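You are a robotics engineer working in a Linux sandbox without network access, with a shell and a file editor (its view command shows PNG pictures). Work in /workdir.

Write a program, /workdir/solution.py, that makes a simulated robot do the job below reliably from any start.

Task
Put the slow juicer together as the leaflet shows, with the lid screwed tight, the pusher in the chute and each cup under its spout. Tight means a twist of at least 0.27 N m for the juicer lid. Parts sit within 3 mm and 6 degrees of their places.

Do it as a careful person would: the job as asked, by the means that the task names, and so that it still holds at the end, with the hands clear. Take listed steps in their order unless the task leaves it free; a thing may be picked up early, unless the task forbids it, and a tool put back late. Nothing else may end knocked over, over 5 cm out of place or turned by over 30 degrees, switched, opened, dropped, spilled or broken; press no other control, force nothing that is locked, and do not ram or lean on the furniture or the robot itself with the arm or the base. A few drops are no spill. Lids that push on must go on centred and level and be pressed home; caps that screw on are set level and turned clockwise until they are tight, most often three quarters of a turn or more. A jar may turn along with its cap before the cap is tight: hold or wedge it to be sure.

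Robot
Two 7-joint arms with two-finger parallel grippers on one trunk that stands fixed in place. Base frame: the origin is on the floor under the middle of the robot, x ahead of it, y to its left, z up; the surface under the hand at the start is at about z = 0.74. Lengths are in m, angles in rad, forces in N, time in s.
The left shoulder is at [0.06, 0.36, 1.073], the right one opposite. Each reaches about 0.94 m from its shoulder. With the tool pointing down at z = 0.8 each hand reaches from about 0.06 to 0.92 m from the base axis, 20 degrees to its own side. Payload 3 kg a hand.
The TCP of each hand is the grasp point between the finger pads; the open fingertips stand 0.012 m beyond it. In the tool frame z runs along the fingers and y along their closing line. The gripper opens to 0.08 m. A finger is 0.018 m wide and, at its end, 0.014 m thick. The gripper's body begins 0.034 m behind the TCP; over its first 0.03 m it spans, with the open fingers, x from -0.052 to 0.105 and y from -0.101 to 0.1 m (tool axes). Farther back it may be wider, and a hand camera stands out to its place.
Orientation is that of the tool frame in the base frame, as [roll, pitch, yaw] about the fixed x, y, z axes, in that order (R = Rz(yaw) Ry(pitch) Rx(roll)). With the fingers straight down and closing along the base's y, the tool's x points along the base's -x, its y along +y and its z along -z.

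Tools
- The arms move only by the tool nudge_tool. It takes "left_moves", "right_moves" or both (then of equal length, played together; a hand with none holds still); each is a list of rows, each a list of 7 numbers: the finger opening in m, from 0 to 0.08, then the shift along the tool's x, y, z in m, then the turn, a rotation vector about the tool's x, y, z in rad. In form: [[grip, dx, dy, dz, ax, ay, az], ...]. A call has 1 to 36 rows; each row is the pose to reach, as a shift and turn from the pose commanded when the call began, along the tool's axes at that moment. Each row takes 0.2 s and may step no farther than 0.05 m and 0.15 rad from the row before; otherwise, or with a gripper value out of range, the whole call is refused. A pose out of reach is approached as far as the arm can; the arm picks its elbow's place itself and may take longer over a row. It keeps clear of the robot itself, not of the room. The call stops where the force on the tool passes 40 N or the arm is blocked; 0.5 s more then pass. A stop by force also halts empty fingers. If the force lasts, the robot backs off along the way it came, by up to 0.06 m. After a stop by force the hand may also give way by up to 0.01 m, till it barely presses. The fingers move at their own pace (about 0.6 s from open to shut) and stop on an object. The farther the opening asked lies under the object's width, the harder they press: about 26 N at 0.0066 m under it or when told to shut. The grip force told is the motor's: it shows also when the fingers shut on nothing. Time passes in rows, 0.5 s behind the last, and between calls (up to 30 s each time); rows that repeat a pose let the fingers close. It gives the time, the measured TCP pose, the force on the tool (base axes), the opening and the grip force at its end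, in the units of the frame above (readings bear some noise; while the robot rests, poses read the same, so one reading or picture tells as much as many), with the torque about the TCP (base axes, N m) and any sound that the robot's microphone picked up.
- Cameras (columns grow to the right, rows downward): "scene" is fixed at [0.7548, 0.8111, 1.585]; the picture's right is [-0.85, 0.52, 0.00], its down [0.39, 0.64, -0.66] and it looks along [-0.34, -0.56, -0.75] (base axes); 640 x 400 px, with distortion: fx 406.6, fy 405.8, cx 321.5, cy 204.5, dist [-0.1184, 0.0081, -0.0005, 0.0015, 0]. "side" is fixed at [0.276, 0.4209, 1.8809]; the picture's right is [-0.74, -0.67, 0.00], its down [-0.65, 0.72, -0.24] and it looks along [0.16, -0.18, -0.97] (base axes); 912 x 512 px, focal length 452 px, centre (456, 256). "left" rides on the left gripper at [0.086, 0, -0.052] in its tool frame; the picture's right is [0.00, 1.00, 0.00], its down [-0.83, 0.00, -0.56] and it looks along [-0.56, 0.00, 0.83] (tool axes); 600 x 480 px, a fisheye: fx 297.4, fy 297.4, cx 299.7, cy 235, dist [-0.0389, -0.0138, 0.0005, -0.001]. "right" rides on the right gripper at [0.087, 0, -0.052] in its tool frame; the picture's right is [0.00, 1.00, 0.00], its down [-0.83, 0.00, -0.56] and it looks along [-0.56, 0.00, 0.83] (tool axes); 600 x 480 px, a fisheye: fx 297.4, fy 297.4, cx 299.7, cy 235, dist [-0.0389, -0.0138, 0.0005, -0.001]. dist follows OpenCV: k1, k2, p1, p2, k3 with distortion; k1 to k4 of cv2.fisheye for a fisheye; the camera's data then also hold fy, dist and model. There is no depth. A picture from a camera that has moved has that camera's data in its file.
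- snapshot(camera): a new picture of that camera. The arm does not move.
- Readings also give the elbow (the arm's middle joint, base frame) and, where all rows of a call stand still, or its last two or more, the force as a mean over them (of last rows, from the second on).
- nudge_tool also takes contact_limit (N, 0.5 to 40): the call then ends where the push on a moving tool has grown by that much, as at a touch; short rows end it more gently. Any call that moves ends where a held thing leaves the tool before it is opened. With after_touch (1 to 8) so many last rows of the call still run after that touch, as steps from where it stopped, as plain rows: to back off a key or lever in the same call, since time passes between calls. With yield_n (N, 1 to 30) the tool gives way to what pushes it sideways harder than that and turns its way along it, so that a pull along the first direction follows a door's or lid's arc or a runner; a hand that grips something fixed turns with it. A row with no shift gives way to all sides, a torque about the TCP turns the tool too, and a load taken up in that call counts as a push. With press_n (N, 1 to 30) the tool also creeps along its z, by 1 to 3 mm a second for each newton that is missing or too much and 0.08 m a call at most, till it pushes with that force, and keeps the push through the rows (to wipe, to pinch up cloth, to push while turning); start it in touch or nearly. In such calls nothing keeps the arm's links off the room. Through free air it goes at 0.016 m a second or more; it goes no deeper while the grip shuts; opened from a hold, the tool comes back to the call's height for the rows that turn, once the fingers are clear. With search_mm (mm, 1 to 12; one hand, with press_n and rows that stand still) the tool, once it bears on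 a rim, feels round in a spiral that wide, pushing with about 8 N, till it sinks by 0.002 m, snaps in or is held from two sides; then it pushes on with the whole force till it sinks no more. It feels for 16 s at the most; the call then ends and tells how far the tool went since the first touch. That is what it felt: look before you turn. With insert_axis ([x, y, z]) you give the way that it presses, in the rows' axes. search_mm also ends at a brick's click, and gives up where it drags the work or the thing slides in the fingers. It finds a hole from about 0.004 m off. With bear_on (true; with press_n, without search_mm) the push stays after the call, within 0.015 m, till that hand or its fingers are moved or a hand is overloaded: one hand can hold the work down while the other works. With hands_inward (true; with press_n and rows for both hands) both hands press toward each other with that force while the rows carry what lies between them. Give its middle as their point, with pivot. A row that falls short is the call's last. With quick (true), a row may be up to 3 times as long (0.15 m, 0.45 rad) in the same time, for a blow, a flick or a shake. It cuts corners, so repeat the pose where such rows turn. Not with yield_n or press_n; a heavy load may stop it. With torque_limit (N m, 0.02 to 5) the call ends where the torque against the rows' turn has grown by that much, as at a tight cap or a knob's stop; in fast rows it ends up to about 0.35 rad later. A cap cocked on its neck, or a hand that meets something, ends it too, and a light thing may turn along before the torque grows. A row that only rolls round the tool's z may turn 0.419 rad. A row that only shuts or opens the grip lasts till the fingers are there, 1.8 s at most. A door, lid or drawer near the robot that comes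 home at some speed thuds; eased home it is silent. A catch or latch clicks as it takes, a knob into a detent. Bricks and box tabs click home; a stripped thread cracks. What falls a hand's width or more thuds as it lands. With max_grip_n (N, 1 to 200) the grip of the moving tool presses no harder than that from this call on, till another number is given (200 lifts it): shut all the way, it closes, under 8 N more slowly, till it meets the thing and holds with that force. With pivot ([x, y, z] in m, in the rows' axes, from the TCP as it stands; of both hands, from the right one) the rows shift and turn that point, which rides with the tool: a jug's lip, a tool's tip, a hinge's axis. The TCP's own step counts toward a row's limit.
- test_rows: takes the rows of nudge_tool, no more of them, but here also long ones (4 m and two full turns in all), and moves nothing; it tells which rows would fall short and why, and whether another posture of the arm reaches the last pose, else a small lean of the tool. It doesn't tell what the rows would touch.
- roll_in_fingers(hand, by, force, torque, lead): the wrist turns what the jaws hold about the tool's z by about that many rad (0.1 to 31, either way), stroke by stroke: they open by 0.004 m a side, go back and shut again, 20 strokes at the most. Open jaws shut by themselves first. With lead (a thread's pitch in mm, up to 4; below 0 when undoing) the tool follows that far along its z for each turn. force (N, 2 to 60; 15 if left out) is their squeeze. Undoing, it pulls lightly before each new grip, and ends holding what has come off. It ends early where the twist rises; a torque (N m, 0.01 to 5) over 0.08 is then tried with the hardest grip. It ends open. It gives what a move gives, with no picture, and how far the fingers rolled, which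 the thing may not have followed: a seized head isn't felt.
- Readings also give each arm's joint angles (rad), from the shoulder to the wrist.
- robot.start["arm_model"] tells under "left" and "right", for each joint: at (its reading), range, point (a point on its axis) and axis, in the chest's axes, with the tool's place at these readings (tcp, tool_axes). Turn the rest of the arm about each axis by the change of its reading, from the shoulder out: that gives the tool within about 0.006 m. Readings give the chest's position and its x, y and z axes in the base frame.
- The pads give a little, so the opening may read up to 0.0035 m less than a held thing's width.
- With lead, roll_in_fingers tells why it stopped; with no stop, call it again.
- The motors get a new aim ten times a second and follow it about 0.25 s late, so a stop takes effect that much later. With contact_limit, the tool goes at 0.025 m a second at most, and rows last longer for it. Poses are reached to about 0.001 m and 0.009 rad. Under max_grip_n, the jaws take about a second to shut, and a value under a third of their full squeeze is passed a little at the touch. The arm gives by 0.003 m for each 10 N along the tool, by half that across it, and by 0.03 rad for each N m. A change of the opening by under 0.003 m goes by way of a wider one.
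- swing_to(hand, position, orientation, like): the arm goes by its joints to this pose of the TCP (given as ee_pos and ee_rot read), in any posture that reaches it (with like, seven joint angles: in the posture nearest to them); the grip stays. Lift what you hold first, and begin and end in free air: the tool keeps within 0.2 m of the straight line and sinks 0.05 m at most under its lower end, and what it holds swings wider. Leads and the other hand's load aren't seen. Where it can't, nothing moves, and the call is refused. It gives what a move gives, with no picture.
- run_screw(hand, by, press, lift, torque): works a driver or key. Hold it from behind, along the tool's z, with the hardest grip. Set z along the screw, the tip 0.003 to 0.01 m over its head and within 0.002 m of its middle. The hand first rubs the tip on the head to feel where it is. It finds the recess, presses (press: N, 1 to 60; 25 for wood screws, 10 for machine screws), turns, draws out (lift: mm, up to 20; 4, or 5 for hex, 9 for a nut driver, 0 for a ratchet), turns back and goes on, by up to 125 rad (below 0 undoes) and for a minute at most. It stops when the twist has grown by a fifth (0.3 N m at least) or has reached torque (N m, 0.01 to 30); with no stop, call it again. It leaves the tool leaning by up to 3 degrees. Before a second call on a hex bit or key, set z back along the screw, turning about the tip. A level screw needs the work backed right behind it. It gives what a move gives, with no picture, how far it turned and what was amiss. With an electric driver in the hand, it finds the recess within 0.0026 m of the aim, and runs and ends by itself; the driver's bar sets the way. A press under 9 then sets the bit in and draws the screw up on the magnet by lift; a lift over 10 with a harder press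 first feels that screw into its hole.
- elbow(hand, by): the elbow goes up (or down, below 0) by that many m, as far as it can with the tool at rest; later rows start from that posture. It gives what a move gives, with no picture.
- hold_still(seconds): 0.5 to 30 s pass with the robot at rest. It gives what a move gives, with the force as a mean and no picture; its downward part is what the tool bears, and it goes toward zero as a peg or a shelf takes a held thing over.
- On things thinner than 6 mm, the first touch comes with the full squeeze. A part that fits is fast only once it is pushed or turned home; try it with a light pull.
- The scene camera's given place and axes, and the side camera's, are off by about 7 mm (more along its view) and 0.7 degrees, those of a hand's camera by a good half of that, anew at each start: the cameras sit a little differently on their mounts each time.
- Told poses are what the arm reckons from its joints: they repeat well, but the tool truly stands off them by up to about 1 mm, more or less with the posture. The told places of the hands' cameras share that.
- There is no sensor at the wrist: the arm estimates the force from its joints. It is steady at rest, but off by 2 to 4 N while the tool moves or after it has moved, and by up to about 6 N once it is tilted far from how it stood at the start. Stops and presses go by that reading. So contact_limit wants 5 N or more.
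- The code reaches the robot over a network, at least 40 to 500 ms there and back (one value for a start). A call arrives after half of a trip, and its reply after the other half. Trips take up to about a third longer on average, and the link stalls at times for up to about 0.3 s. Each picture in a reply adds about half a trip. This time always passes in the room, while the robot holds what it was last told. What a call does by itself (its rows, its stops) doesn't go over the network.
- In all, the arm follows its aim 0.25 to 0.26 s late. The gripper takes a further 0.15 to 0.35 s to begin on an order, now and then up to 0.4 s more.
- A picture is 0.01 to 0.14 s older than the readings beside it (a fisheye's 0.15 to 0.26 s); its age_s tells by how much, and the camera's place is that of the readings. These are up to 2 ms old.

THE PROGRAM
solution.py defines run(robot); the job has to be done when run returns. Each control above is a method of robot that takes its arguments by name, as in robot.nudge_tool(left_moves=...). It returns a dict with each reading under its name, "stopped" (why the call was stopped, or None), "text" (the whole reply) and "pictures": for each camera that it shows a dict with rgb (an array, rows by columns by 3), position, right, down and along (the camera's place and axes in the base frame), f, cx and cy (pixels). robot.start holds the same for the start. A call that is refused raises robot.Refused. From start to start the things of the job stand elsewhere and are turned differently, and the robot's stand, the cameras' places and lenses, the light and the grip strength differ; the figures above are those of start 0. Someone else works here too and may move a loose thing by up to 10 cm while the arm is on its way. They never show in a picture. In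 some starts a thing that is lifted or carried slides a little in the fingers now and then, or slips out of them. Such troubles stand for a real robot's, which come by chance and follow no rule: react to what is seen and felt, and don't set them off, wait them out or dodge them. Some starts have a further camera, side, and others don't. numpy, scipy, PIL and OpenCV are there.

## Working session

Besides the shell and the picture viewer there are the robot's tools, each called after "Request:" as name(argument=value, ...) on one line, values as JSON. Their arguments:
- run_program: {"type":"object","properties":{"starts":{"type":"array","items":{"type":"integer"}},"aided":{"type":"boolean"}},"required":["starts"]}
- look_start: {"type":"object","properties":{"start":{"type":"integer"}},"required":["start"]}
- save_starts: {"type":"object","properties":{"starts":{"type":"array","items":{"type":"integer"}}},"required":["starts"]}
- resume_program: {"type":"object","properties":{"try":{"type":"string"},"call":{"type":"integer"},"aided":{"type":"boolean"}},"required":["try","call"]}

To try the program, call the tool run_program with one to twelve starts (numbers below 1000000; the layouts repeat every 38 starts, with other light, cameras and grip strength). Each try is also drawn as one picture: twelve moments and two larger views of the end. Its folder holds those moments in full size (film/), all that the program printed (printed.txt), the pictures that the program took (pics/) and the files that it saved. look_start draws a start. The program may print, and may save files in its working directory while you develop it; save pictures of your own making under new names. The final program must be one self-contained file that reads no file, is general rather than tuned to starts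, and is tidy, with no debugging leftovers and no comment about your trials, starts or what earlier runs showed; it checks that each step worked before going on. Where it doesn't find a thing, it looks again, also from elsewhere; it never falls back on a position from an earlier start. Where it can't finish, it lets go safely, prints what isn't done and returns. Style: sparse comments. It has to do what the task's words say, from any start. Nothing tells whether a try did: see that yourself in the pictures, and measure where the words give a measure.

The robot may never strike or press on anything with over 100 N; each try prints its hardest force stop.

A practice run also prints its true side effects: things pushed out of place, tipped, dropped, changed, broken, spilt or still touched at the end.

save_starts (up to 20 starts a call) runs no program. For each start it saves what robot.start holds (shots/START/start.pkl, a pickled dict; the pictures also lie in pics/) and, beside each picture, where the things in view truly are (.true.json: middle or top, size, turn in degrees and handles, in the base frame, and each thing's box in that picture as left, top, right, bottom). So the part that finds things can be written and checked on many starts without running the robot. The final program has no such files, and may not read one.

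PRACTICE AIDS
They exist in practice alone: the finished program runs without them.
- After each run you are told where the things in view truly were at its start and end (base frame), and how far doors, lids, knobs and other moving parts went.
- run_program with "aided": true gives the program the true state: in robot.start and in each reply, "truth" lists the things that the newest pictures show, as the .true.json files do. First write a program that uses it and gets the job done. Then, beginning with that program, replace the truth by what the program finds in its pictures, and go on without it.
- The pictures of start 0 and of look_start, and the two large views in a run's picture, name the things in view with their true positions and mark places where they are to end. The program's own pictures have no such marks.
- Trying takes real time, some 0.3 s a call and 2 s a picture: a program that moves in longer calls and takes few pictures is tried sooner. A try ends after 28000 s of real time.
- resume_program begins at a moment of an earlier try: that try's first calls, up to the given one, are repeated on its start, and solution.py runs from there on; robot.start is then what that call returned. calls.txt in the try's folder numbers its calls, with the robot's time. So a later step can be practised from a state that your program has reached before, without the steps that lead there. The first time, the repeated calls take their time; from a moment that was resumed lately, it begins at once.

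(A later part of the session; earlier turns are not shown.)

```bash
cd /workdir && wc -l src/*.py && cat dev/build.py && cat src/g*.py
```

```text
   95 src/a_head.py
   79 src/b_shape.py
  183 src/c_view.py
  309 src/d_parts.py
  214 src/e_arm.py
  287 src/f_plan.py
  418 src/g_job.py
 1585 total
"""build.py [final] | [resume RUN PART] [stop PART]"""
import sys, glob, pickle, base64, zlib
a=sys.argv[1:]
s=''.join(open(f).read() for f in sorted(glob.glob('/workdir/src/*.py')))
if 'final' not in a:
    n,state,start=0,'',''
    if 'resume' in a:
        run,part=a[a.index('resume')+1:][:2]
        n,st=pickle.load(open(f'/workdir/runs/{run}/states.pkl','rb'))[part]
        state=base64.b64encode(zlib.compress(pickle.dumps(st))).decode()
        s0=pickle.load(open(f'/workdir/shots/{int(run.split("start")[1])%38%20}/start.pkl','rb'))
        start=base64.b64encode(zlib.compress(pickle.dumps({**{k:s0[k] for k in ('arm_model','chest position','chest axes')},'pictures':{c:{k:s0['pictures'][c][k] for k in ('position','right','down','along')} for c in ('left','right')}}))).decode()
        print('resume',run,'call',n)
    stop=a[a.index('stop')+1] if 'stop' in a else ''
    s+=f'\nDROPS = {a[a.index("drop")+1].split(",") if "drop" in a else []!r}\n'
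    s+=f'\nRESUME_CALL, RESUME_STATE, START, STOP_AFTER = {n}, {state!r}, {start!r}, {stop!r}\n'+open('/workdir/dev/debug.py').read()
open('/workdir/solution.py','w').write(s); compile(s,'s','exec'); print(len(s.split('\n')),'lines')


# ---------------------------------------------------------------- the job

SEARCH_ORDER = ('sieve', 'cage', 'lid', 'pulp cup', 'bowl', 'juice cup', 'auger', 'seal', 'pusher')
CROSS = np.array([[0, 0, 0], [1, 0, 0], [-1, 0, 0], [0, 1, 0], [0, -1, 0]])
DITHER = 0.0012 * np.vstack([CROSS[:1], CROSS])


class Job(Bench):
    def __init__(self, robot):
        super().__init__([Arm(robot, 'left'), Arm(robot, 'right')])
        self.named = {part.name: part for part in [self.base] + self.parts}
        self.tight, self.fall_place = False, None

    # ------------------------------------------------------------ moving about

    def travel(self, arm, goal):
        """Up, across and down to the goal."""
        other = self.other(arm)
        if not other.parked and other.load is None:
            self.park(other)
        self.cross(arm, goal)

    def cross(self, arm, goal):
        way = arm.load and self.low_way(arm, goal) or self.high_way(arm, goal)
        arm.run_along(way, lambda pose: self.is_clear(arm, pose))
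        arm.move(goal)

    def park(self, arm):
        self.cross(arm, self.rest_pose(arm))
        arm.parked = True

    def look(self, arm):
        return arm.look([self.base] + self.seated)

    def look_at(self, arms, point, distance, yaw, pitch=0.0, unlike=()):
        for arm in arms:
            pose = self.viewpoint(arm, point, distance, yaw, pitch, unlike)
            if pose is not None:
                arm.grip = 0.08
                self.travel(arm, pose)
                return self.look(arm)
        raise Trouble('there is no room to look')

    # ------------------------------------------------------------ finding things

    def fit_base(self, place, views):
        shape, spreads = self.base.shape, (8, 7, 6, 5, 4, 3, 3, 2, 2, 1.5, 1)
        poses = [fit(shape, frame(place + [x, 0, 0]) @ spin(yaw), views, spreads, (0.04, 0.04, 0.005, 0.01, 0.01, 0.3))
                 for yaw in (0, -0.2, 0.2, -0.4, 0.4) for x in (0, 0.02, -0.02)]
        pose = max(poses, key=lambda pose: support(shape, pose, views))
        return frame([*pose[:2, 3], TABLE]) @ spin(yaw_of(pose)), support(shape, pose, views)

    def find_base(self):
        grid = table_grid((0.58, 0.0), (0.32, 0.45), 0.004)
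        for arm, (x, y) in zip(self.arms * 2, ((0.6, 0.05), (0.6, -0.05), (0.72, 0.2), (0.72, -0.2))):
            views = [self.look_at([arm], np.array([x, y, TABLE]), 0.45, -0.4 * arm.sign)]
            for place in likely_places(self.base, views, grid, []):
                pose, score = self.fit_base(place, views)
                if score > 0.4:
                    return pose
        raise Trouble('the base was not found')

    def overview(self, arm, ahead=0.0):
        points = [self.base.pose[:3, 3] + [ahead - 0.03, arm.sign * y, 0] for y in (0.44, 0.28, 0.12)]
        return [self.look_at([arm], point, 0.36, 0.0, ahead - 0.25) for point in points]

    def get_bearings(self):
        """Finds the base, sets each hand camera right by it, and maps the table."""
        base, views = self.base, []
        base.pose = self.find_base()
        for arm in self.arms:
            wide, top = self.overview(arm), base.pose[:3, 3] + UP * 0.09
            for turned in (0.0, 0.3, -0.3):
                close = [self.look_at([arm], top, distance, arm.sign * (turned - yaw))
                         for yaw, distance in ((-0.5, 0.27), (0.3, 0.21), (1.0, 0.27), (1.7, 0.21))]
                base.pose = self.fit_base(base.pose[:3, 3], close)[0]
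                pose, arm.mount = calibrate(base.shape, base.pose, wide[1:] + close)
                if support(base.shape, pose, close) > 0.5:
                    break
            else:
                raise Trouble(f'the {arm.side} camera could not be set right')
            base.pose = frame([*pose[:2, 3], TABLE]) @ spin(yaw_of(pose))
            wide[0].mount(arm.mount)
            views += wide + close
        centre, wide = base.pose[:3, 3], views[:3] + views[7:10]
        boards = [find_board(wide, centre + [0, y, 0]) for y in (0.3, -0.3)]
        self.boards = [Thing(BOARD_SHAPE, pose) for pose in boards if pose is not None]
        leaflet = find_leaflet(wide, centre + [0.2, 0, 0])
        self.leaflets = [] if leaflet is None else [Thing(LEAFLET_SHAPE, leaflet)]
        self.find_missing(views)

    def find_missing(self, views):
        for part in (self.named[name] for name in SEARCH_ORDER):
            if part.pose is None:
                part.pose = search(part, views, [self.table_level(self.base.pose[:2, 3] + [0.04, 0], AREA)])

    def refresh(self, part, views):
        """Follows a loose part that may have been moved or have fallen; True where it was found."""
        levels, seat = [self.table_level(part.centre()[:2], (0.16, 0.16), part)], self.seat_of(part)
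        pose = settled(part, with_yaw(part, fit(part.round, part.pose, views), views), views)
        if self.near_seat(part):
            perches = part.seat[2, 3] + np.linspace(0, max(0.0, part.rise - 0.01), 1 + int(np.ceil(part.rise / 0.04)))
            levels += [Level(table_grid(seat[:2, 3], (0.07, 0.07)) + UP * z, []) for z in np.unique(perches)]
            found = search(part, views, levels)
            other = pose if found is None else max(pose, found, key=lambda either: merit(part, either, views))
            pose, score = fit(part.shape, with_yaw(part, seat, views), views), merit(part, other, views)
            if support(part.shape, pose, views) < max(SURE, score - 0.05):
                pose = other if score > SURE else None
        elif min(merit(part, pose, [view]) for view in views) < 0.33 or merit(part, pose, views) < SURE:
            pose = search(part, views, levels)
        if pose is not None:
            part.pose = pose
        return pose is not None

    def inspect(self, part):
        """Close pictures of a loose part from two sides; its pose is brought up to date from them."""
        for ahead in (0.0, 0.12, -0.08, None):
            for _ in range(3 if part.pose is not None else 0):
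                centre = part.centre()
                arms = sorted(self.arms, key=lambda arm: np.linalg.norm(arm.shoulder - centre))
                heading = np.arctan2(*(centre - arms[0].shoulder)[1::-1])
                views = [self.look_at(arms, centre, 0.21, heading - 0.6)]
                views.append(self.look_at(arms, centre, 0.21, heading + 0.6, unlike=views))
                if not self.refresh(part, views):
                    break
                if np.linalg.norm(part.centre() - centre) < 0.03:
                    if part.fell or tilt_of(part.pose) > 1.1:
                        part.pose = which_way_up(part, part.pose, views)
                    self.check_neighbours(part, views)
                    return views
            part.pose = None
            if ahead is not None:
                self.find_missing([view for arm in self.arms for view in self.overview(arm, ahead)])
        raise Trouble(f'the {part.name} was not found')

    def check_neighbours(self, part, views):
        """Follows the loose parts nearby that are plainly no longer where they were."""
        for other in self.left_to_do():
            if other is not part and other.pose is not None and np.linalg.norm(other.centre() - part.centre()) < 0.26:
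                seen, pose = [view for view in views if view.share_shown(other.shape, other.pose) > 0.7], other.pose
                if seen and merit(other, pose, seen) < 0.3 and self.refresh(other, views):
                    other.pose = pose if merit(other, other.pose, views) < 0.5 else other.pose

    # ------------------------------------------------------------ taking and putting

    def make_room(self, part):
        """Sets aside a loose neighbour that stands in the way of every grip on the part."""
        loose = [other for other in self.known(part)[1:] if other not in self.seated]
        for other in sorted(loose, key=lambda other: np.linalg.norm(other.centre() - part.centre()))[:4]:
            pose, other.pose = other.pose, None
            helps = self.plan(part, part.pose) is not None
            other.pose = pose
            if helps:
                self.keep_free = [part.centre()]
                self.inspect(other)
                return self.carry(self.take(other, seats=False))

    def take(self, part, seats=True):
        plan = self.plan(part, part.pose, seats=seats)
        if plan is None:
            if seats:
                self.make_room(part)
            raise Trouble(f'the {part.name} was hemmed in')
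        _, arm, grip, opening, width = plan.pick
        arm.grip = float(opening)
        self.tried.append((arm, part.pose @ grip))
        self.travel(arm, along(part.pose @ grip, -0.05))
        view = self.look(arm)
        pose = fit(part.shape, part.pose, [view], freedom=(0.003, 0.003, 0.0002, 0.002, 0.002, 0.02))
        if support(part.shape, pose, [view]) < 0.28 or gap_between(pose, part.pose)[0] > 0.007:
            raise Trouble(f'the {part.name} has moved')
        part.pose, tool = pose, pose @ grip @ frame([0, -arm.squint, 0])
        arm.move(along(tool, -0.035))
        arm.move(tool, contact_limit=10)
        if gap_between(arm.pose, tool)[0] > 0.003:
            raise Trouble(f'the fingers met something on their way to the {part.name}')
        arm.fingers(0.0)
        if not 0.5 * width < arm.width < width + 0.008:
            raise Trouble(f'the fingers missed the {part.name}')
        arm.load, arm.held, part.fell, self.tried = part, inverse(grip), False, []
        return plan

    def gauge(self, arm, nested=False):
        """Measures how the load lies in the fingers. Among the other parts little of it may show."""
        part, view = arm.load, self.look(arm)
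        nested = nested or view.share_shown(part.shape, arm.pose @ arm.held) < 0.5
        slides = [arm.pose @ frame([0, 0, z], turn([0, a, 0])) @ arm.held
                  for z in (0.006, -0.003) for a in (0, 0.15, -0.15, 0.4, -0.4)]
        score, pose = follow(part.shape, arm.pose @ arm.held, slides, view, 0.18 if nested else 0.03,
                             (0.002, 0.001, 0.004, 0.02, 0.15, 0.08), arm.pose[:3, :3])
        if score > 0.3:
            arm.held = inverse(arm.pose) @ pose
        elif not nested:
            raise Trouble(f'the {part.name} does not show in the fingers')
        view.cover(part.shape, pose)
        return view

    def tool_for(self, arm, goal):
        """The tool pose that puts the load at the goal; a round load may keep its turn."""
        if arm.load.order == 1 or tilt_of(goal) > 1.1:
            return goal @ inverse(arm.held)
        yaw = yaw_of(inverse(goal) @ arm.pose @ arm.held)
        return goal @ spin(yaw - (wrap(yaw, 2 * np.pi / arm.load.order) if arm.load.order else 0)) @ inverse(arm.held)

    def carry(self, plan):
        """Takes the load to its goal and lets go; True where that was its seat and it went in."""
        arm = plan.pick.arm
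        part = arm.load
        arm.move(shifted(arm.pose, part.lead if part.is_cup and self.near_seat(part) else UP * 0.018), 0.015)
        for _ in range(3):
            self.travel(arm, shifted(plan.goal @ inverse(arm.held), part.lead if plan.seats else UP * 0.025))
            view = self.gauge(arm)
            pick = plan.pick._replace(grip=inverse(arm.held))
            slid = gap_between(pick.grip, plan.pick.grip)
            if slid[0] < 0.005 and slid[1] < 0.08:
                arm.squint = np.clip(apply(arm.held, plan.pick.grip[:3, 3])[1], -0.002, 0.002)
                if not plan.seats:
                    return self.put_down(arm, plan.goal, pick.opening)
                if self.insert(arm, view):
                    return self.release(arm)
                plan = self.plan(part, plan.goal, [pick._replace(grip=inverse(arm.held))], seats=False)
            else:
                plan = self.plan(part, part.pose, [pick])
            if plan is None:
                break
        raise Trouble(f'the {part.name} lies badly in the fingers')

    def let_go(self, arm, opening):
        arm.load.pose, arm.load = arm.pose @ arm.held, None
        arm.fingers(opening)

    def put_down(self, arm, goal, opening):
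        tool = self.tool_for(arm, goal)
        arm.move(raised(tool, 0.012))
        arm.move(raised(tool, -0.004), 0.002, contact_limit=6)
        self.let_go(arm, opening)
        arm.move(along(arm.pose, -0.05), 0.015)
        return False

    def insert(self, arm, view):
        part = arm.load
        for dither in DITHER:
            for _ in range(3):
                tool = self.tool_for(arm, self.target(part, view))
                hover = raised(tool, part.rise + 0.005)
                distance, angle = gap_between(hover @ arm.held, arm.pose @ arm.held)
                if distance < 0.0009 and angle < 0.02:
                    break
                arm.move(hover, 0.015)
                view = self.gauge(arm)
            tool = nudged(tool, np.r_[dither, 0, 0, 0])
            if dither.any():
                arm.move(nudged(hover, np.r_[dither, 0, 0, 0]))
            if self.press_home(arm, tool):
                return True
            arm.move(raised(arm.pose, hover[2, 3] - arm.pose[2, 3] + 0.004), 0.015)
            view = self.gauge(arm)
        return False

    def target(self, part, view):
        """The seat, centred on the part that it mates with as this picture shows it."""
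        mate, seat = self.named[part.mate], self.seat_of(part)
        mate.pose = fit(mate.shape, mate.pose, [view], (3, 2, 1.5, 1, 1), (0.001, 0.001, 1e-4, 1e-4, 1e-4, 0.002))
        if mate is self.base:
            return self.seat_of(part)
        return frame([*along(mate.pose, mate.shape.height)[:2, 3], seat[2, 3]], seat[:3, :3])

    def press_home(self, arm, tool):
        part = arm.load
        proud = lambda: arm.pose[2, 3] - tool[2, 3]
        arm.move(raised(tool, part.drop or -0.003), 0.004, contact_limit=8)
        if part.name == 'auger' and 0.003 < proud() < 0.02:
            self.find_key(arm, tool)
        if proud() > 2 * part.drop + 0.0025:
            return False
        self.gauge(arm, nested=True)
        pose = arm.pose @ arm.held
        if tilt_of(pose) > 0.2 or pose[2, 3] > self.seat_of(part)[2, 3] + 2 * part.drop + 0.006:
            return False
        return part.name != 'lid' or self.screw(arm)

    def twist(self, arm, angle, step, **feel):
        """Turns the load about its own axis."""
        axis = frame((arm.pose @ arm.held)[:3, 3])
        count = int(np.ceil(abs(angle) / step))
        return arm.play([axis @ spin(angle * k / count) @ inverse(axis) @ arm.pose for k in range(1, count + 1)], **feel)

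    def find_key(self, arm, tool):
        """Turns the auger under a light push till its socket drops over the shaft."""
        start, way = arm.pose[2, 3], -1 if arm.clockwise_room(arm.joints) > 2.8 else 1
        for _ in range(12):
            self.twist(arm, 0.12 * way, 0.04, press_n=6)
            if arm.pose[2, 3] < start - 0.002:
                arm.move(raised(arm.pose, tool[2, 3] - arm.pose[2, 3] - 0.003), 0.004, contact_limit=8)
                return

    def screw(self, arm):
        """Turns the lid clockwise till it is tight. A lid that binds before it has sunk is cocked, and is undone."""
        firm, turned, start = 0, 0.0, arm.joints[6]
        for _ in range(40):
            room = arm.clockwise_room(arm.joints) - 0.12
            if room < 0.12:
                self.grip_afresh(arm)
                continue
            if firm:
                stopped = self.twist(arm, -0.06, 0.03, press_n=5)
            else:
                stopped = self.twist(arm, -min(room, 2.0), 0.06, press_n=5, torque_limit=0.45)
            turned += room + 0.12 - arm.clockwise_room(arm.joints)
            firm = firm + 1 if stopped or arm.torque[2] > 0.3 and (firm or turned > 2 * np.pi) else 0
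            if firm > 5 or firm and arm.torque[2] > 0.7:
                break
        if firm and (arm.pose @ arm.held)[2, 3] < self.seat_of(arm.load)[2, 3] - arm.load.sink / 2:
            self.tight = True
            return True
        self.twist(arm, max(0.2, arm.sign * (start - arm.joints[6])) + 0.15, 0.06, press_n=2)
        return False

    def grip_afresh(self, arm):
        part, arm.load = arm.load, None
        arm.fingers(0.08)
        self.twist(arm, 2.5, 0.13)
        arm.fingers(0.0)
        arm.load = part

    def release(self, arm):
        """Lets go, backs off and checks by a picture that the part stayed on its seat."""
        part = arm.load
        self.let_go(arm, arm.width + 0.007)
        arm.move(raised(arm.pose, 0.06), 0.015)
        seat = frame([*part.pose[:2, 3], self.seat_of(part)[2, 3] - part.sink]) @ spin(yaw_of(part.pose))
        perches = [nudged(seat, np.r_[0, 0, 0.008, tilt]) for tilt in 0.18 * CROSS]
        view = self.look(arm)
        score, part.pose = follow(part.shape, seat, perches, view, 0.18, (0.002, 0.002, 0.001, 0.02, 0.02, 0.03))
        plain = not part.is_cup or view.share_shown(part.shape, seat) > 0.8
        return plain and score > 0.28 and self.in_place(part, part.pose)

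    def in_place(self, part, pose, play=0.003):
        off = inverse(raised(self.seat_of(part), -part.sink)) @ pose
        turned = wrap(yaw_of(off), 2 * np.pi / part.order) if part.order else 0.0
        room, lean = (0.003, 0.06) if part.is_cup else (0.006, 0.1)
        return np.hypot(*off[:2, 3]) < room and abs(off[2, 3]) < play and max(tilt_of(off), abs(turned)) < lean

    # ------------------------------------------------------------ the whole

    def recover(self):
        """Leaves the hands empty and clear of the work."""
        for arm in self.arms:
            part = arm.load
            if part is not None and arm.width < 0.0012:
                self.let_go(arm, 0.02)
                over_seat, below = raised(self.seat_of(part), part.rise), frame([*part.centre()[:2], TABLE])
                part.pose = over_seat if self.near_seat(part, 0.08) else below
                part.fell, self.fall_place = True, part.centre()
            elif part is not None and self.in_place(part, arm.pose @ arm.held, 0.007):
                self.release(arm)
            elif part is not None:
                pick = Pick(0.0, arm, inverse(arm.held), min(0.08, arm.width + 0.025), arm.width)
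                arm.move(raised(arm.pose, 0.02))
                plan = self.plan(part, part.pose, [pick], seats=False)
                goal = plan.goal if plan else part.pose
                self.travel(arm, raised(goal @ pick.grip, 0.03))
                self.put_down(arm, goal, pick.opening)
            elif not arm.parked and arm.pose[2, 3] < TABLE + 0.13:
                arm.fingers(max(arm.grip, arm.width + 0.01))
                arm.move(along(arm.pose, -0.04), 0.015)

    def attempt(self, part):
        self.recover()
        views = self.inspect(part)
        if part.fell and self.fall_place is not None:
            places, self.fall_place = (part.centre(), self.fall_place), None
            struck = [cup for cup in self.seated if cup.is_cup
                      and any(np.linalg.norm((place - cup.centre())[:2]) < 0.16 for place in places)]
            if struck:
                self.seated = [other for other in self.seated if other not in struck]
                return False
        if self.near_seat(part, 0.01):
            self.target(part, views[-1])
            if self.in_place(part, part.pose) and (self.tight or not part.sink):
                return True
        plan = self.take(part)
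        if part.sink and self.in_place(part, part.pose, 0.007) and self.screw(plan.pick.arm):
            return self.release(plan.pick.arm)
        return self.carry(plan)

    def left_to_do(self):
        return [part for part in self.parts if part not in self.seated]

    def assemble(self):
        self.get_bearings()
        tries = Counter()
        while self.left_to_do():
            part = self.left_to_do()[0]
            tries[part] += 1
            if tries[part] > (14 if part.pose is not None else 2):
                raise Trouble(f'the {part.name} could not be put in its place')
            try:
                if self.attempt(part):
                    self.seated.append(part)
                    tries[part] = 0
            except Trouble as trouble:
                print(f'{part.name}: {trouble}')


def run(robot):
    job = Job(robot)
    try:
        job.assemble()
    except Trouble as trouble:
        print(f'Stopped: {trouble}. Not done:', ', '.join(part.name for part in job.left_to_do()))
    for step in (job.recover, *(lambda arm=arm: job.park(arm) for arm in job.arms)):
        try:
            step()
        except Trouble as trouble:
            print(f'While clearing the hands: {trouble}')
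```

```bash
cd /workdir && cat src/a*.py src/b*.py src/c*.py
```

```text
"""Assembles the slow juicer: cups, bowl, seal, cage, sieve, auger, lid, pusher.

The hand cameras find each part by fitting its outline; the same fit measures how a part lies in the fingers.
"""
from collections import Counter, namedtuple
from contextlib import suppress
from itertools import product

import cv2
import numpy as np
from scipy.ndimage import gaussian_filter, grey_closing, maximum_filter1d
from scipy.sparse.csgraph import dijkstra
from scipy.spatial.transform import Rotation

MM = 0.001
TABLE = 0.74
BOARD = 0.011
UP = np.array([0.0, 0.0, 1.0])
DOWN = np.diag([-1.0, 1.0, -1.0])


# ---------------------------------------------------------------- geometry

def turn(vector):
    return cv2.Rodrigues(np.array(vector, float))[0]


def turn_of(R):
    return Rotation.from_matrix(R).as_rotvec()


def unit(v):
    return v / (np.linalg.norm(v, axis=-1, keepdims=True) + 1e-12)


def wrap(angle, period=2 * np.pi):
    return (angle + period / 2) % period - period / 2


def frame(p=(0, 0, 0), R=np.eye(3)):
    T = np.eye(4)
    T[:3, :3], T[:3, 3] = R, p
    return T


def inverse(T):
    return frame(-T[:3, :3].T @ T[:3, 3], T[:3, :3].T)


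def apply(T, points):
    return points @ T[:3, :3].T + T[:3, 3]


def spin(angle):
    return frame(R=turn([0, 0, angle]))


def shifted(T, shift):
    return frame(T[:3, 3] + shift, T[:3, :3])


def raised(T, height):
    return shifted(T, UP * height)


def along(T, distance):
    return shifted(T, T[:3, 2] * distance)


def tilt_of(T):
    return np.arccos(np.clip(T[2, 2], -1, 1))


def yaw_of(T):
    return np.arctan2(T[1, 0] - T[0, 1], T[0, 0] + T[1, 1])


def skyward(T):
    """The direction round the frame's own z in which its side faces up."""
    return np.arctan2(T[2, 1], T[2, 0])


def pointing(yaw, pitch=0.0):
    return turn([0, 0, yaw]) @ turn([0, -pitch, 0]) @ DOWN


def between(A, B, t):
    R = A[:3, :3] @ turn(t * turn_of(A[:3, :3].T @ B[:3, :3]))
    return frame(A[:3, 3] + t * (B[:3, 3] - A[:3, 3]), R)


def box_corners(box):
    return np.array(np.meshgrid(*np.reshape(box, (3, 2)))).reshape(3, -1).T


# ---------------------------------------------------------------- shapes

class Shape:
    """Turned profiles [(r, z), ...] and boxes (x0, x1, y0, y1, z0, z1), in mm, standing on z = 0."""

    def __init__(self, profiles=(), boxes=(), rings=(), clear=False, pitch=3.0):
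        self.profiles = [np.array(p, float) * MM for p in profiles]
        self.boxes = [np.reshape(b, (3, 2)) * MM for b in boxes]
        self.clear, self.pitch = clear, pitch * MM
        self.radius = max([p[:, 0].max() for p in self.profiles], default=0.0)
        self.height = max([p[:, 1].max() for p in self.profiles] + [b[2, 1] for b in self.boxes])
        self.middle = UP * self.height / 2
        self.walls, creases = [], []
        filled = np.zeros((640, 320), np.uint8)
        for p in self.profiles:
            cv2.fillPoly(filled, [np.int32(np.round(p * 2000 + [0, 160]))], 1)
            step = np.roll(p, -1, 0) - p
            normals = unit(np.c_[step[:, 1], -step[:, 0]])
            for k in np.flatnonzero(p[:, 0] > 0):
                self.walls.append((p[k], step[k], normals[k]))
                creases.append(self._circle(*p[k], normals[k - 1], normals[k]))
        for y, r, z in rings:
            creases.append(self._circle(r * MM, z * MM, [0, 1], [0, -1]) + np.r_[0, y * MM, np.zeros(10)])
        creases += [line for box in self.boxes for line in self._box_lines(box)]
        self.creases = np.vstack(creases)
        outside, inside = (cv2.distanceTransform(m, cv2.DIST_L2, 5) for m in (1 - filled, filled))
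        self.field = np.minimum(outside - inside, 400) / 2000

    def _circle(self, r, z, first, second):
        a = np.linspace(0, 2 * np.pi, int(2 * np.pi * r / self.pitch) + 6, endpoint=False)[:, None]
        out = np.hstack([np.cos(a), np.sin(a), 0 * a])
        return np.hstack([out * r + UP * z, np.cross(UP, out)] + [out * n[0] + UP * n[1] for n in (first, second)])

    def _box_lines(self, box):
        for k in range(3):
            i, j = (k + 1) % 3, (k + 2) % 3
            for a, b in ((0, 0), (0, 1), (1, 0), (1, 1)):
                line = np.zeros((max(1, int(np.ptp(box[k]) / self.pitch)), 12))
                line[:, k] = box[k, 0] + np.ptp(box[k]) * (np.arange(len(line)) + 0.5) / len(line)
                line[:, [i, j, 3 + k, 6 + i, 9 + j]] = box[i, a], box[j, b], 1, 2 * a - 1, 2 * b - 1
                yield line

    def distance(self, points):
        r, z = np.hypot(points[..., 0], points[..., 1]), points[..., 2]
        d = self.field[np.clip(z * 2000 + 160.5, 0, 639).astype(int), np.minimum(r * 2000 + 0.5, 319).astype(int)]
        for box in self.boxes:
            over = np.maximum(box[:, 0] - points, points - box[:, 1])
            d = np.minimum(d, np.linalg.norm(np.maximum(over, 0), axis=-1) + np.minimum(over.max(-1), 0))
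        return d

    def outline(self, eye):
        """Points, tangents and weights of the edges that show from this place."""
        points, tangents, first, second = np.split(self.creases, 4, 1)
        facing = [((eye - points) * n).sum(1) > 0 for n in (first, second)]
        weights = np.where(facing[0] != facing[1], 1.0, 0.35 * (facing[0] | self.clear))
        for start, step, (nr, nz) in self.walls:
            count = int(np.linalg.norm(step) / self.pitch)
            cos = (nr * start[0] + nz * (start[1] - eye[2])) / (nr * np.hypot(*eye[:2]) + 1e-12)
            for side in (-1, 1) if count and abs(cos) < 0.97 else ():
                a = np.arctan2(eye[1], eye[0]) + side * np.arccos(cos)
                plane = np.array([[np.cos(a), np.sin(a), 0], UP])
                line = (start + step * (np.arange(count)[:, None] + 0.5) / count) @ plane
                points, weights = np.vstack([points, line]), np.r_[weights, np.ones(count)]
                tangents = np.vstack([tangents, np.tile(unit(step @ plane), (count, 1))])
        points, tangents, weights = (v[weights > 0] for v in (points, tangents, weights))
        shows = ~self.hides(points, eye)
        return points[shows], tangents[shows], weights[shows]

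    def hides(self, points, eye):
        hidden, left = np.zeros(len(points), bool), np.arange(0 if self.clear else len(points))
        way, gone = unit(points - eye), np.linalg.norm(points - eye, axis=1) - 0.002
        for _ in range(30):
            if len(left):
                d = self.distance(eye + way[left] * gone[left, None])
                hidden[left], gone[left] = d < -0.0007, gone[left] - np.maximum(d, 0.0012)
                left = left[~hidden[left] & (gone[left] > 0)]
        return hidden


# ---------------------------------------------------------------- pictures

def finger_boxes(opening):
    for side in (-1, 1):
        for x, y0, y1, z0, z1 in ((9, 0, 14, -5, 12), (10, 7, 20, -14, -5), (10.5, 9, 26, -34, -14)):
            y = sorted(side * (opening / 2 + v * MM) for v in (y0, y1))
            yield np.array([-x * MM, x * MM, *y, z0 * MM, z1 * MM])


def told_pose(picture):
    return frame(picture['position'], np.array([picture[k] for k in ('right', 'down', 'along')]).T)


class View:
    """A hand camera's picture. The mount is the camera's true pose in its told frame; screens may hide other things.

    A tone is log brightness, red over green and green over blue, each relative to the table's wood.
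    """

    def __init__(self, picture, tool, opening, mount, screens=()):
        self.told, self.screens = told_pose(picture), screens
        self.f, self.centre = picture['f'], np.array([picture['cx'], picture['cy']])
        self.lens, self.tool, self.opening = picture['dist'], tool, opening
        rgb = cv2.GaussianBlur(np.float32(picture['rgb']), (0, 0), 0.7)
        level = cv2.GaussianBlur(rgb, (0, 0), 3) + 30
        mix = np.float32([[1 / 3, 1 / 3, 1 / 3], [1, 0, -1], [0.5, -1, 0.5]]).T
        self.slopes = [cv2.Scharr(rgb, -1, *d) / (32 * level) @ mix for d in ((1, 0), (0, 1))]
        self.lit = np.zeros(rgb.shape[:2], np.uint8)
        cv2.circle(self.lit, np.int32(self.centre), int(self.f * 0.98), 1, -1)
        self.noise = 0.012 + 1.2 * np.median(np.linalg.norm(self.slopes[0], axis=2)[self.lit > 0])
        gx, gy = self.slopes
        grain = ((gx + 1j * gy) ** 2).sum(-1) / ((gx ** 2 + gy ** 2).sum(-1) + 2 * self.noise ** 2)
        self.grain = gaussian_filter(grain * self.lit, 1.5)
        tone = np.log(rgb + 12) @ np.float32([[1 / 3, 1 / 3, 1 / 3], [1, -1, 0], [0, 1, -1]]).T
        warm = tone[(self.lit > 0) & (tone[..., 1] + tone[..., 2] > 0.25)]
        self.tone = tone - np.median(warm[warm[:, 0] >= np.median(warm[:, 0])], 0) if len(warm) else tone
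        self.mount(mount)

    def mount(self, mount):
        self.pose = self.told @ mount
        self.place, self.inward = self.pose[:3, 3], inverse(self.pose)
        hand = np.zeros_like(self.lit)
        for box in finger_boxes(self.opening):
            cv2.fillConvexPoly(hand, cv2.convexHull(np.int32(self.project(apply(self.tool, box_corners(box))))), 1)
        body = np.linspace([0.024, -0.104, -0.034], [0.024, 0.104, -0.034], 20)
        edge = self.project(apply(self.tool, body))
        cv2.fillPoly(hand, [np.int32(np.vstack([edge, edge[[-1, 0]] + [0, 999]]))], 1)
        free = self.lit & (1 - hand)
        self.free = cv2.erode(free, np.ones((5, 5), np.uint8), borderValue=0, borderType=cv2.BORDER_CONSTANT)

    def cover(self, shape, pose):
        hull = cv2.convexHull(np.int32(self.project(apply(pose, shape.creases[:, :3]))))
        cv2.fillConvexPoly(self.free, hull, 0)
        cv2.polylines(self.free, [hull], True, 0, 5)

    def project(self, points):
        q = apply(self.inward, points)
        r = np.hypot(q[..., 0], q[..., 1]) + 1e-9
        a = np.arctan2(r, q[..., 2])
        k, s = self.lens, np.minimum(a * a, 1.7)
        bent = a * (1 + s * (k[0] + s * (k[1] + s * (k[2] + s * k[3]))))
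        return self.centre + q[..., :2] * (self.f * bent / r)[..., None]

    def pick(self, image, uv):
        u, v = (np.clip(uv[..., k] + 0.5, 0, image.shape[1 - k] - 1).astype(int) for k in (0, 1))
        return image[v, u]

    def sees(self, points):
        return self.pick(self.free, self.project(points)) > 0

    def sample(self, image, points):
        uv = np.float32(self.project(points))
        return cv2.remap(image, uv[..., 0], uv[..., 1], cv2.INTER_LINEAR), self.pick(self.free, uv)

    def shows(self, points, shape):
        """Which of these points of a shape are in the picture and not behind a screen."""
        shows = self.sees(points)
        for screen in self.screens:
            if screen.shape is not shape and screen.pose is not None:
                inward = inverse(screen.pose)
                shows &= ~screen.shape.hides(apply(inward, points), apply(inward, self.place))
        return shows

    def edges(self, shape, pose):
        points, tangents, weights = shape.outline(apply(inverse(pose), self.place))
        keep = self.shows(apply(pose, points), shape)
        return points[keep], tangents[keep], weights[keep]

    def share_shown(self, shape, pose):
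        return len(self.edges(shape, pose)[0]) / (len(shape.outline(apply(inverse(pose), self.place))[0]) + 1)

    def match(self, points, tangents, spread):
        """For each edge point: the way across it (pixels per metre), the offset of the picture's edge, its support."""
        ray = points - self.place
        across, scale = unit(np.cross(ray, tangents)), self.f / np.linalg.norm(ray, axis=1, keepdims=True)
        uv, beside, ahead = self.project(np.stack([points, points + across / scale, points + tangents * 1e-4]))
        t = unit(ahead - uv)
        n = np.c_[-t[:, 1], t[:, 0]]
        n *= ((beside - uv) * n).sum(1, keepdims=True)
        step = max(0.5, spread / 5)
        s = np.arange(-13, 14) * step
        line = np.float32(uv[:, None] + s[:, None] * n[:, None])
        gx, gy = (cv2.remap(g, line[..., 0], line[..., 1], cv2.INTER_LINEAR) for g in self.slopes)
        tx, ty = np.float32(t.T[:, :, None, None])
        strong, stray = np.linalg.norm(gy * tx - gx * ty, axis=2), np.linalg.norm(gx * tx + gy * ty, axis=2)
        a, b, c = strong[:, :-2], strong[:, 1:-1], strong[:, 2:]
        offset = s[1:-1] + step * 0.5 * (a - c) / np.minimum(a - 2 * b + c, -1e-9)
        power = (np.maximum(b - 1.5 * stray[:, 1:-1], 0) * ((b >= a) & (b > c))) ** 2
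        offset = np.where(power > 0, offset, 0)
        weight = power / (power + self.noise ** 2) * np.exp(-0.5 * (offset / spread) ** 2)
        return across * scale, (weight * offset).sum(1) / (weight.sum(1) + 1e-9), weight.max(1)


def nudged(T, step):
    return frame(T[:3, 3] + step[:3], turn(step[3:]) @ T[:3, :3])


def normal_equations(view, edges, pose, spread, pivots):
    points, tangents, weights = edges
    points = apply(pose, points)
    across, offset, support = view.match(points, tangents @ pose[:3, :3].T, spread)
    J = np.hstack([np.hstack([across, np.cross(points - pivot, across)]) for pivot in pivots])
    weighted = J * (weights * support / (support + 0.15) / (4 + spread ** 2))[:, None]
    return weighted.T @ J, weighted.T @ offset


def fit(shape, pose, views, spreads=(5, 4, 3, 2, 1.5, 1, 1), freedom=(0.02,) * 3 + (0.3,) * 3, axes=np.eye(3)):
    """Moves the shape onto the pictures' edges; freedom says how far it may shift and turn along the axes."""
    basis = np.kron(np.eye(2), axes)
    stiffness = basis @ np.diag(np.array(freedom) ** -2.0) @ basis.T
    centred, gone = pose @ frame(shape.middle), np.zeros(6)
    for k, spread in enumerate(spreads):
        if k % 3 == 0:
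            edges = [view.edges(shape, pose) for view in views]
        H, b = stiffness.copy(), -stiffness @ gone
        for view, e in zip(views, edges):
            if len(e[0]):
                dH, db = normal_equations(view, e, pose, spread, [centred[:3, 3]])
                H, b = H + dH, b + db
        step = 1.3 * np.linalg.solve(H, b)
        centred, gone = nudged(centred, step), gone + step
        pose = centred @ frame(-shape.middle)
    return pose


def support(shape, pose, views):
    """The share of the shape's edges that the pictures confirm."""
    found, total = 0.0, 8.0
    for view in views:
        points, tangents, weights = view.edges(shape, pose)
        if len(points):
            found += weights @ view.match(apply(pose, points), tangents @ pose[:3, :3].T, 1.0)[2]
            total += weights.sum()
    return found / total


def follow(shape, expected, others, view, margin, freedom, axes=np.eye(3)):
    """Support and pose of the fit near the expected pose, or of one farther off that is better by the margin."""
    poses = [fit(shape, expected, [view], (3, 2, 1.5, 1, 1), freedom, axes)]
    poses += [fit(shape, pose, [view], (10, 8, 6, 4, 3, 2, 1.5, 1, 1), freedom, axes) for pose in [expected] + others]
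    scores = np.array([support(shape, pose, [view]) for pose in poses])
    best = scores.argmax() if scores.max() > scores[0] + margin else 0
    return scores[best], poses[best]


def calibrate(shape, pose, views, spreads=(8, 8, 7, 6, 5, 4, 4, 3, 3, 2, 2, 1.5, 1.5, 1, 1, 1, 0.8, 0.8)):
    """Finds the camera's mount and the pose of a standing shape together."""
    stiffness = np.diag(np.array([0.02, 0.02, 0.0004, 0.001, 0.001, 0.1] + [0.005] * 3 + [0.008] * 3) ** -2.0)
    mount, gone = np.eye(4), np.zeros(12)
    for spread in spreads:
        H, b = stiffness.copy(), -stiffness @ gone
        for view in views:
            view.mount(mount)
            dH, db = normal_equations(view, view.edges(shape, pose), pose, spread, [pose[:3, 3], view.place])
            basis = np.kron(np.diag([1, 1, 0, 0]), np.eye(3)) - np.kron(np.diag([0, 0, 1, 1]), view.told[:3, :3])
            H, b = H + basis.T @ dH @ basis, b + basis.T @ db
        step = 1.3 * np.linalg.solve(H, b)
        pose, mount, gone = nudged(pose, step[:6]), nudged(mount, step[6:]), gone + step
    for view in views:
        view.mount(mount)
    return pose, mount
```

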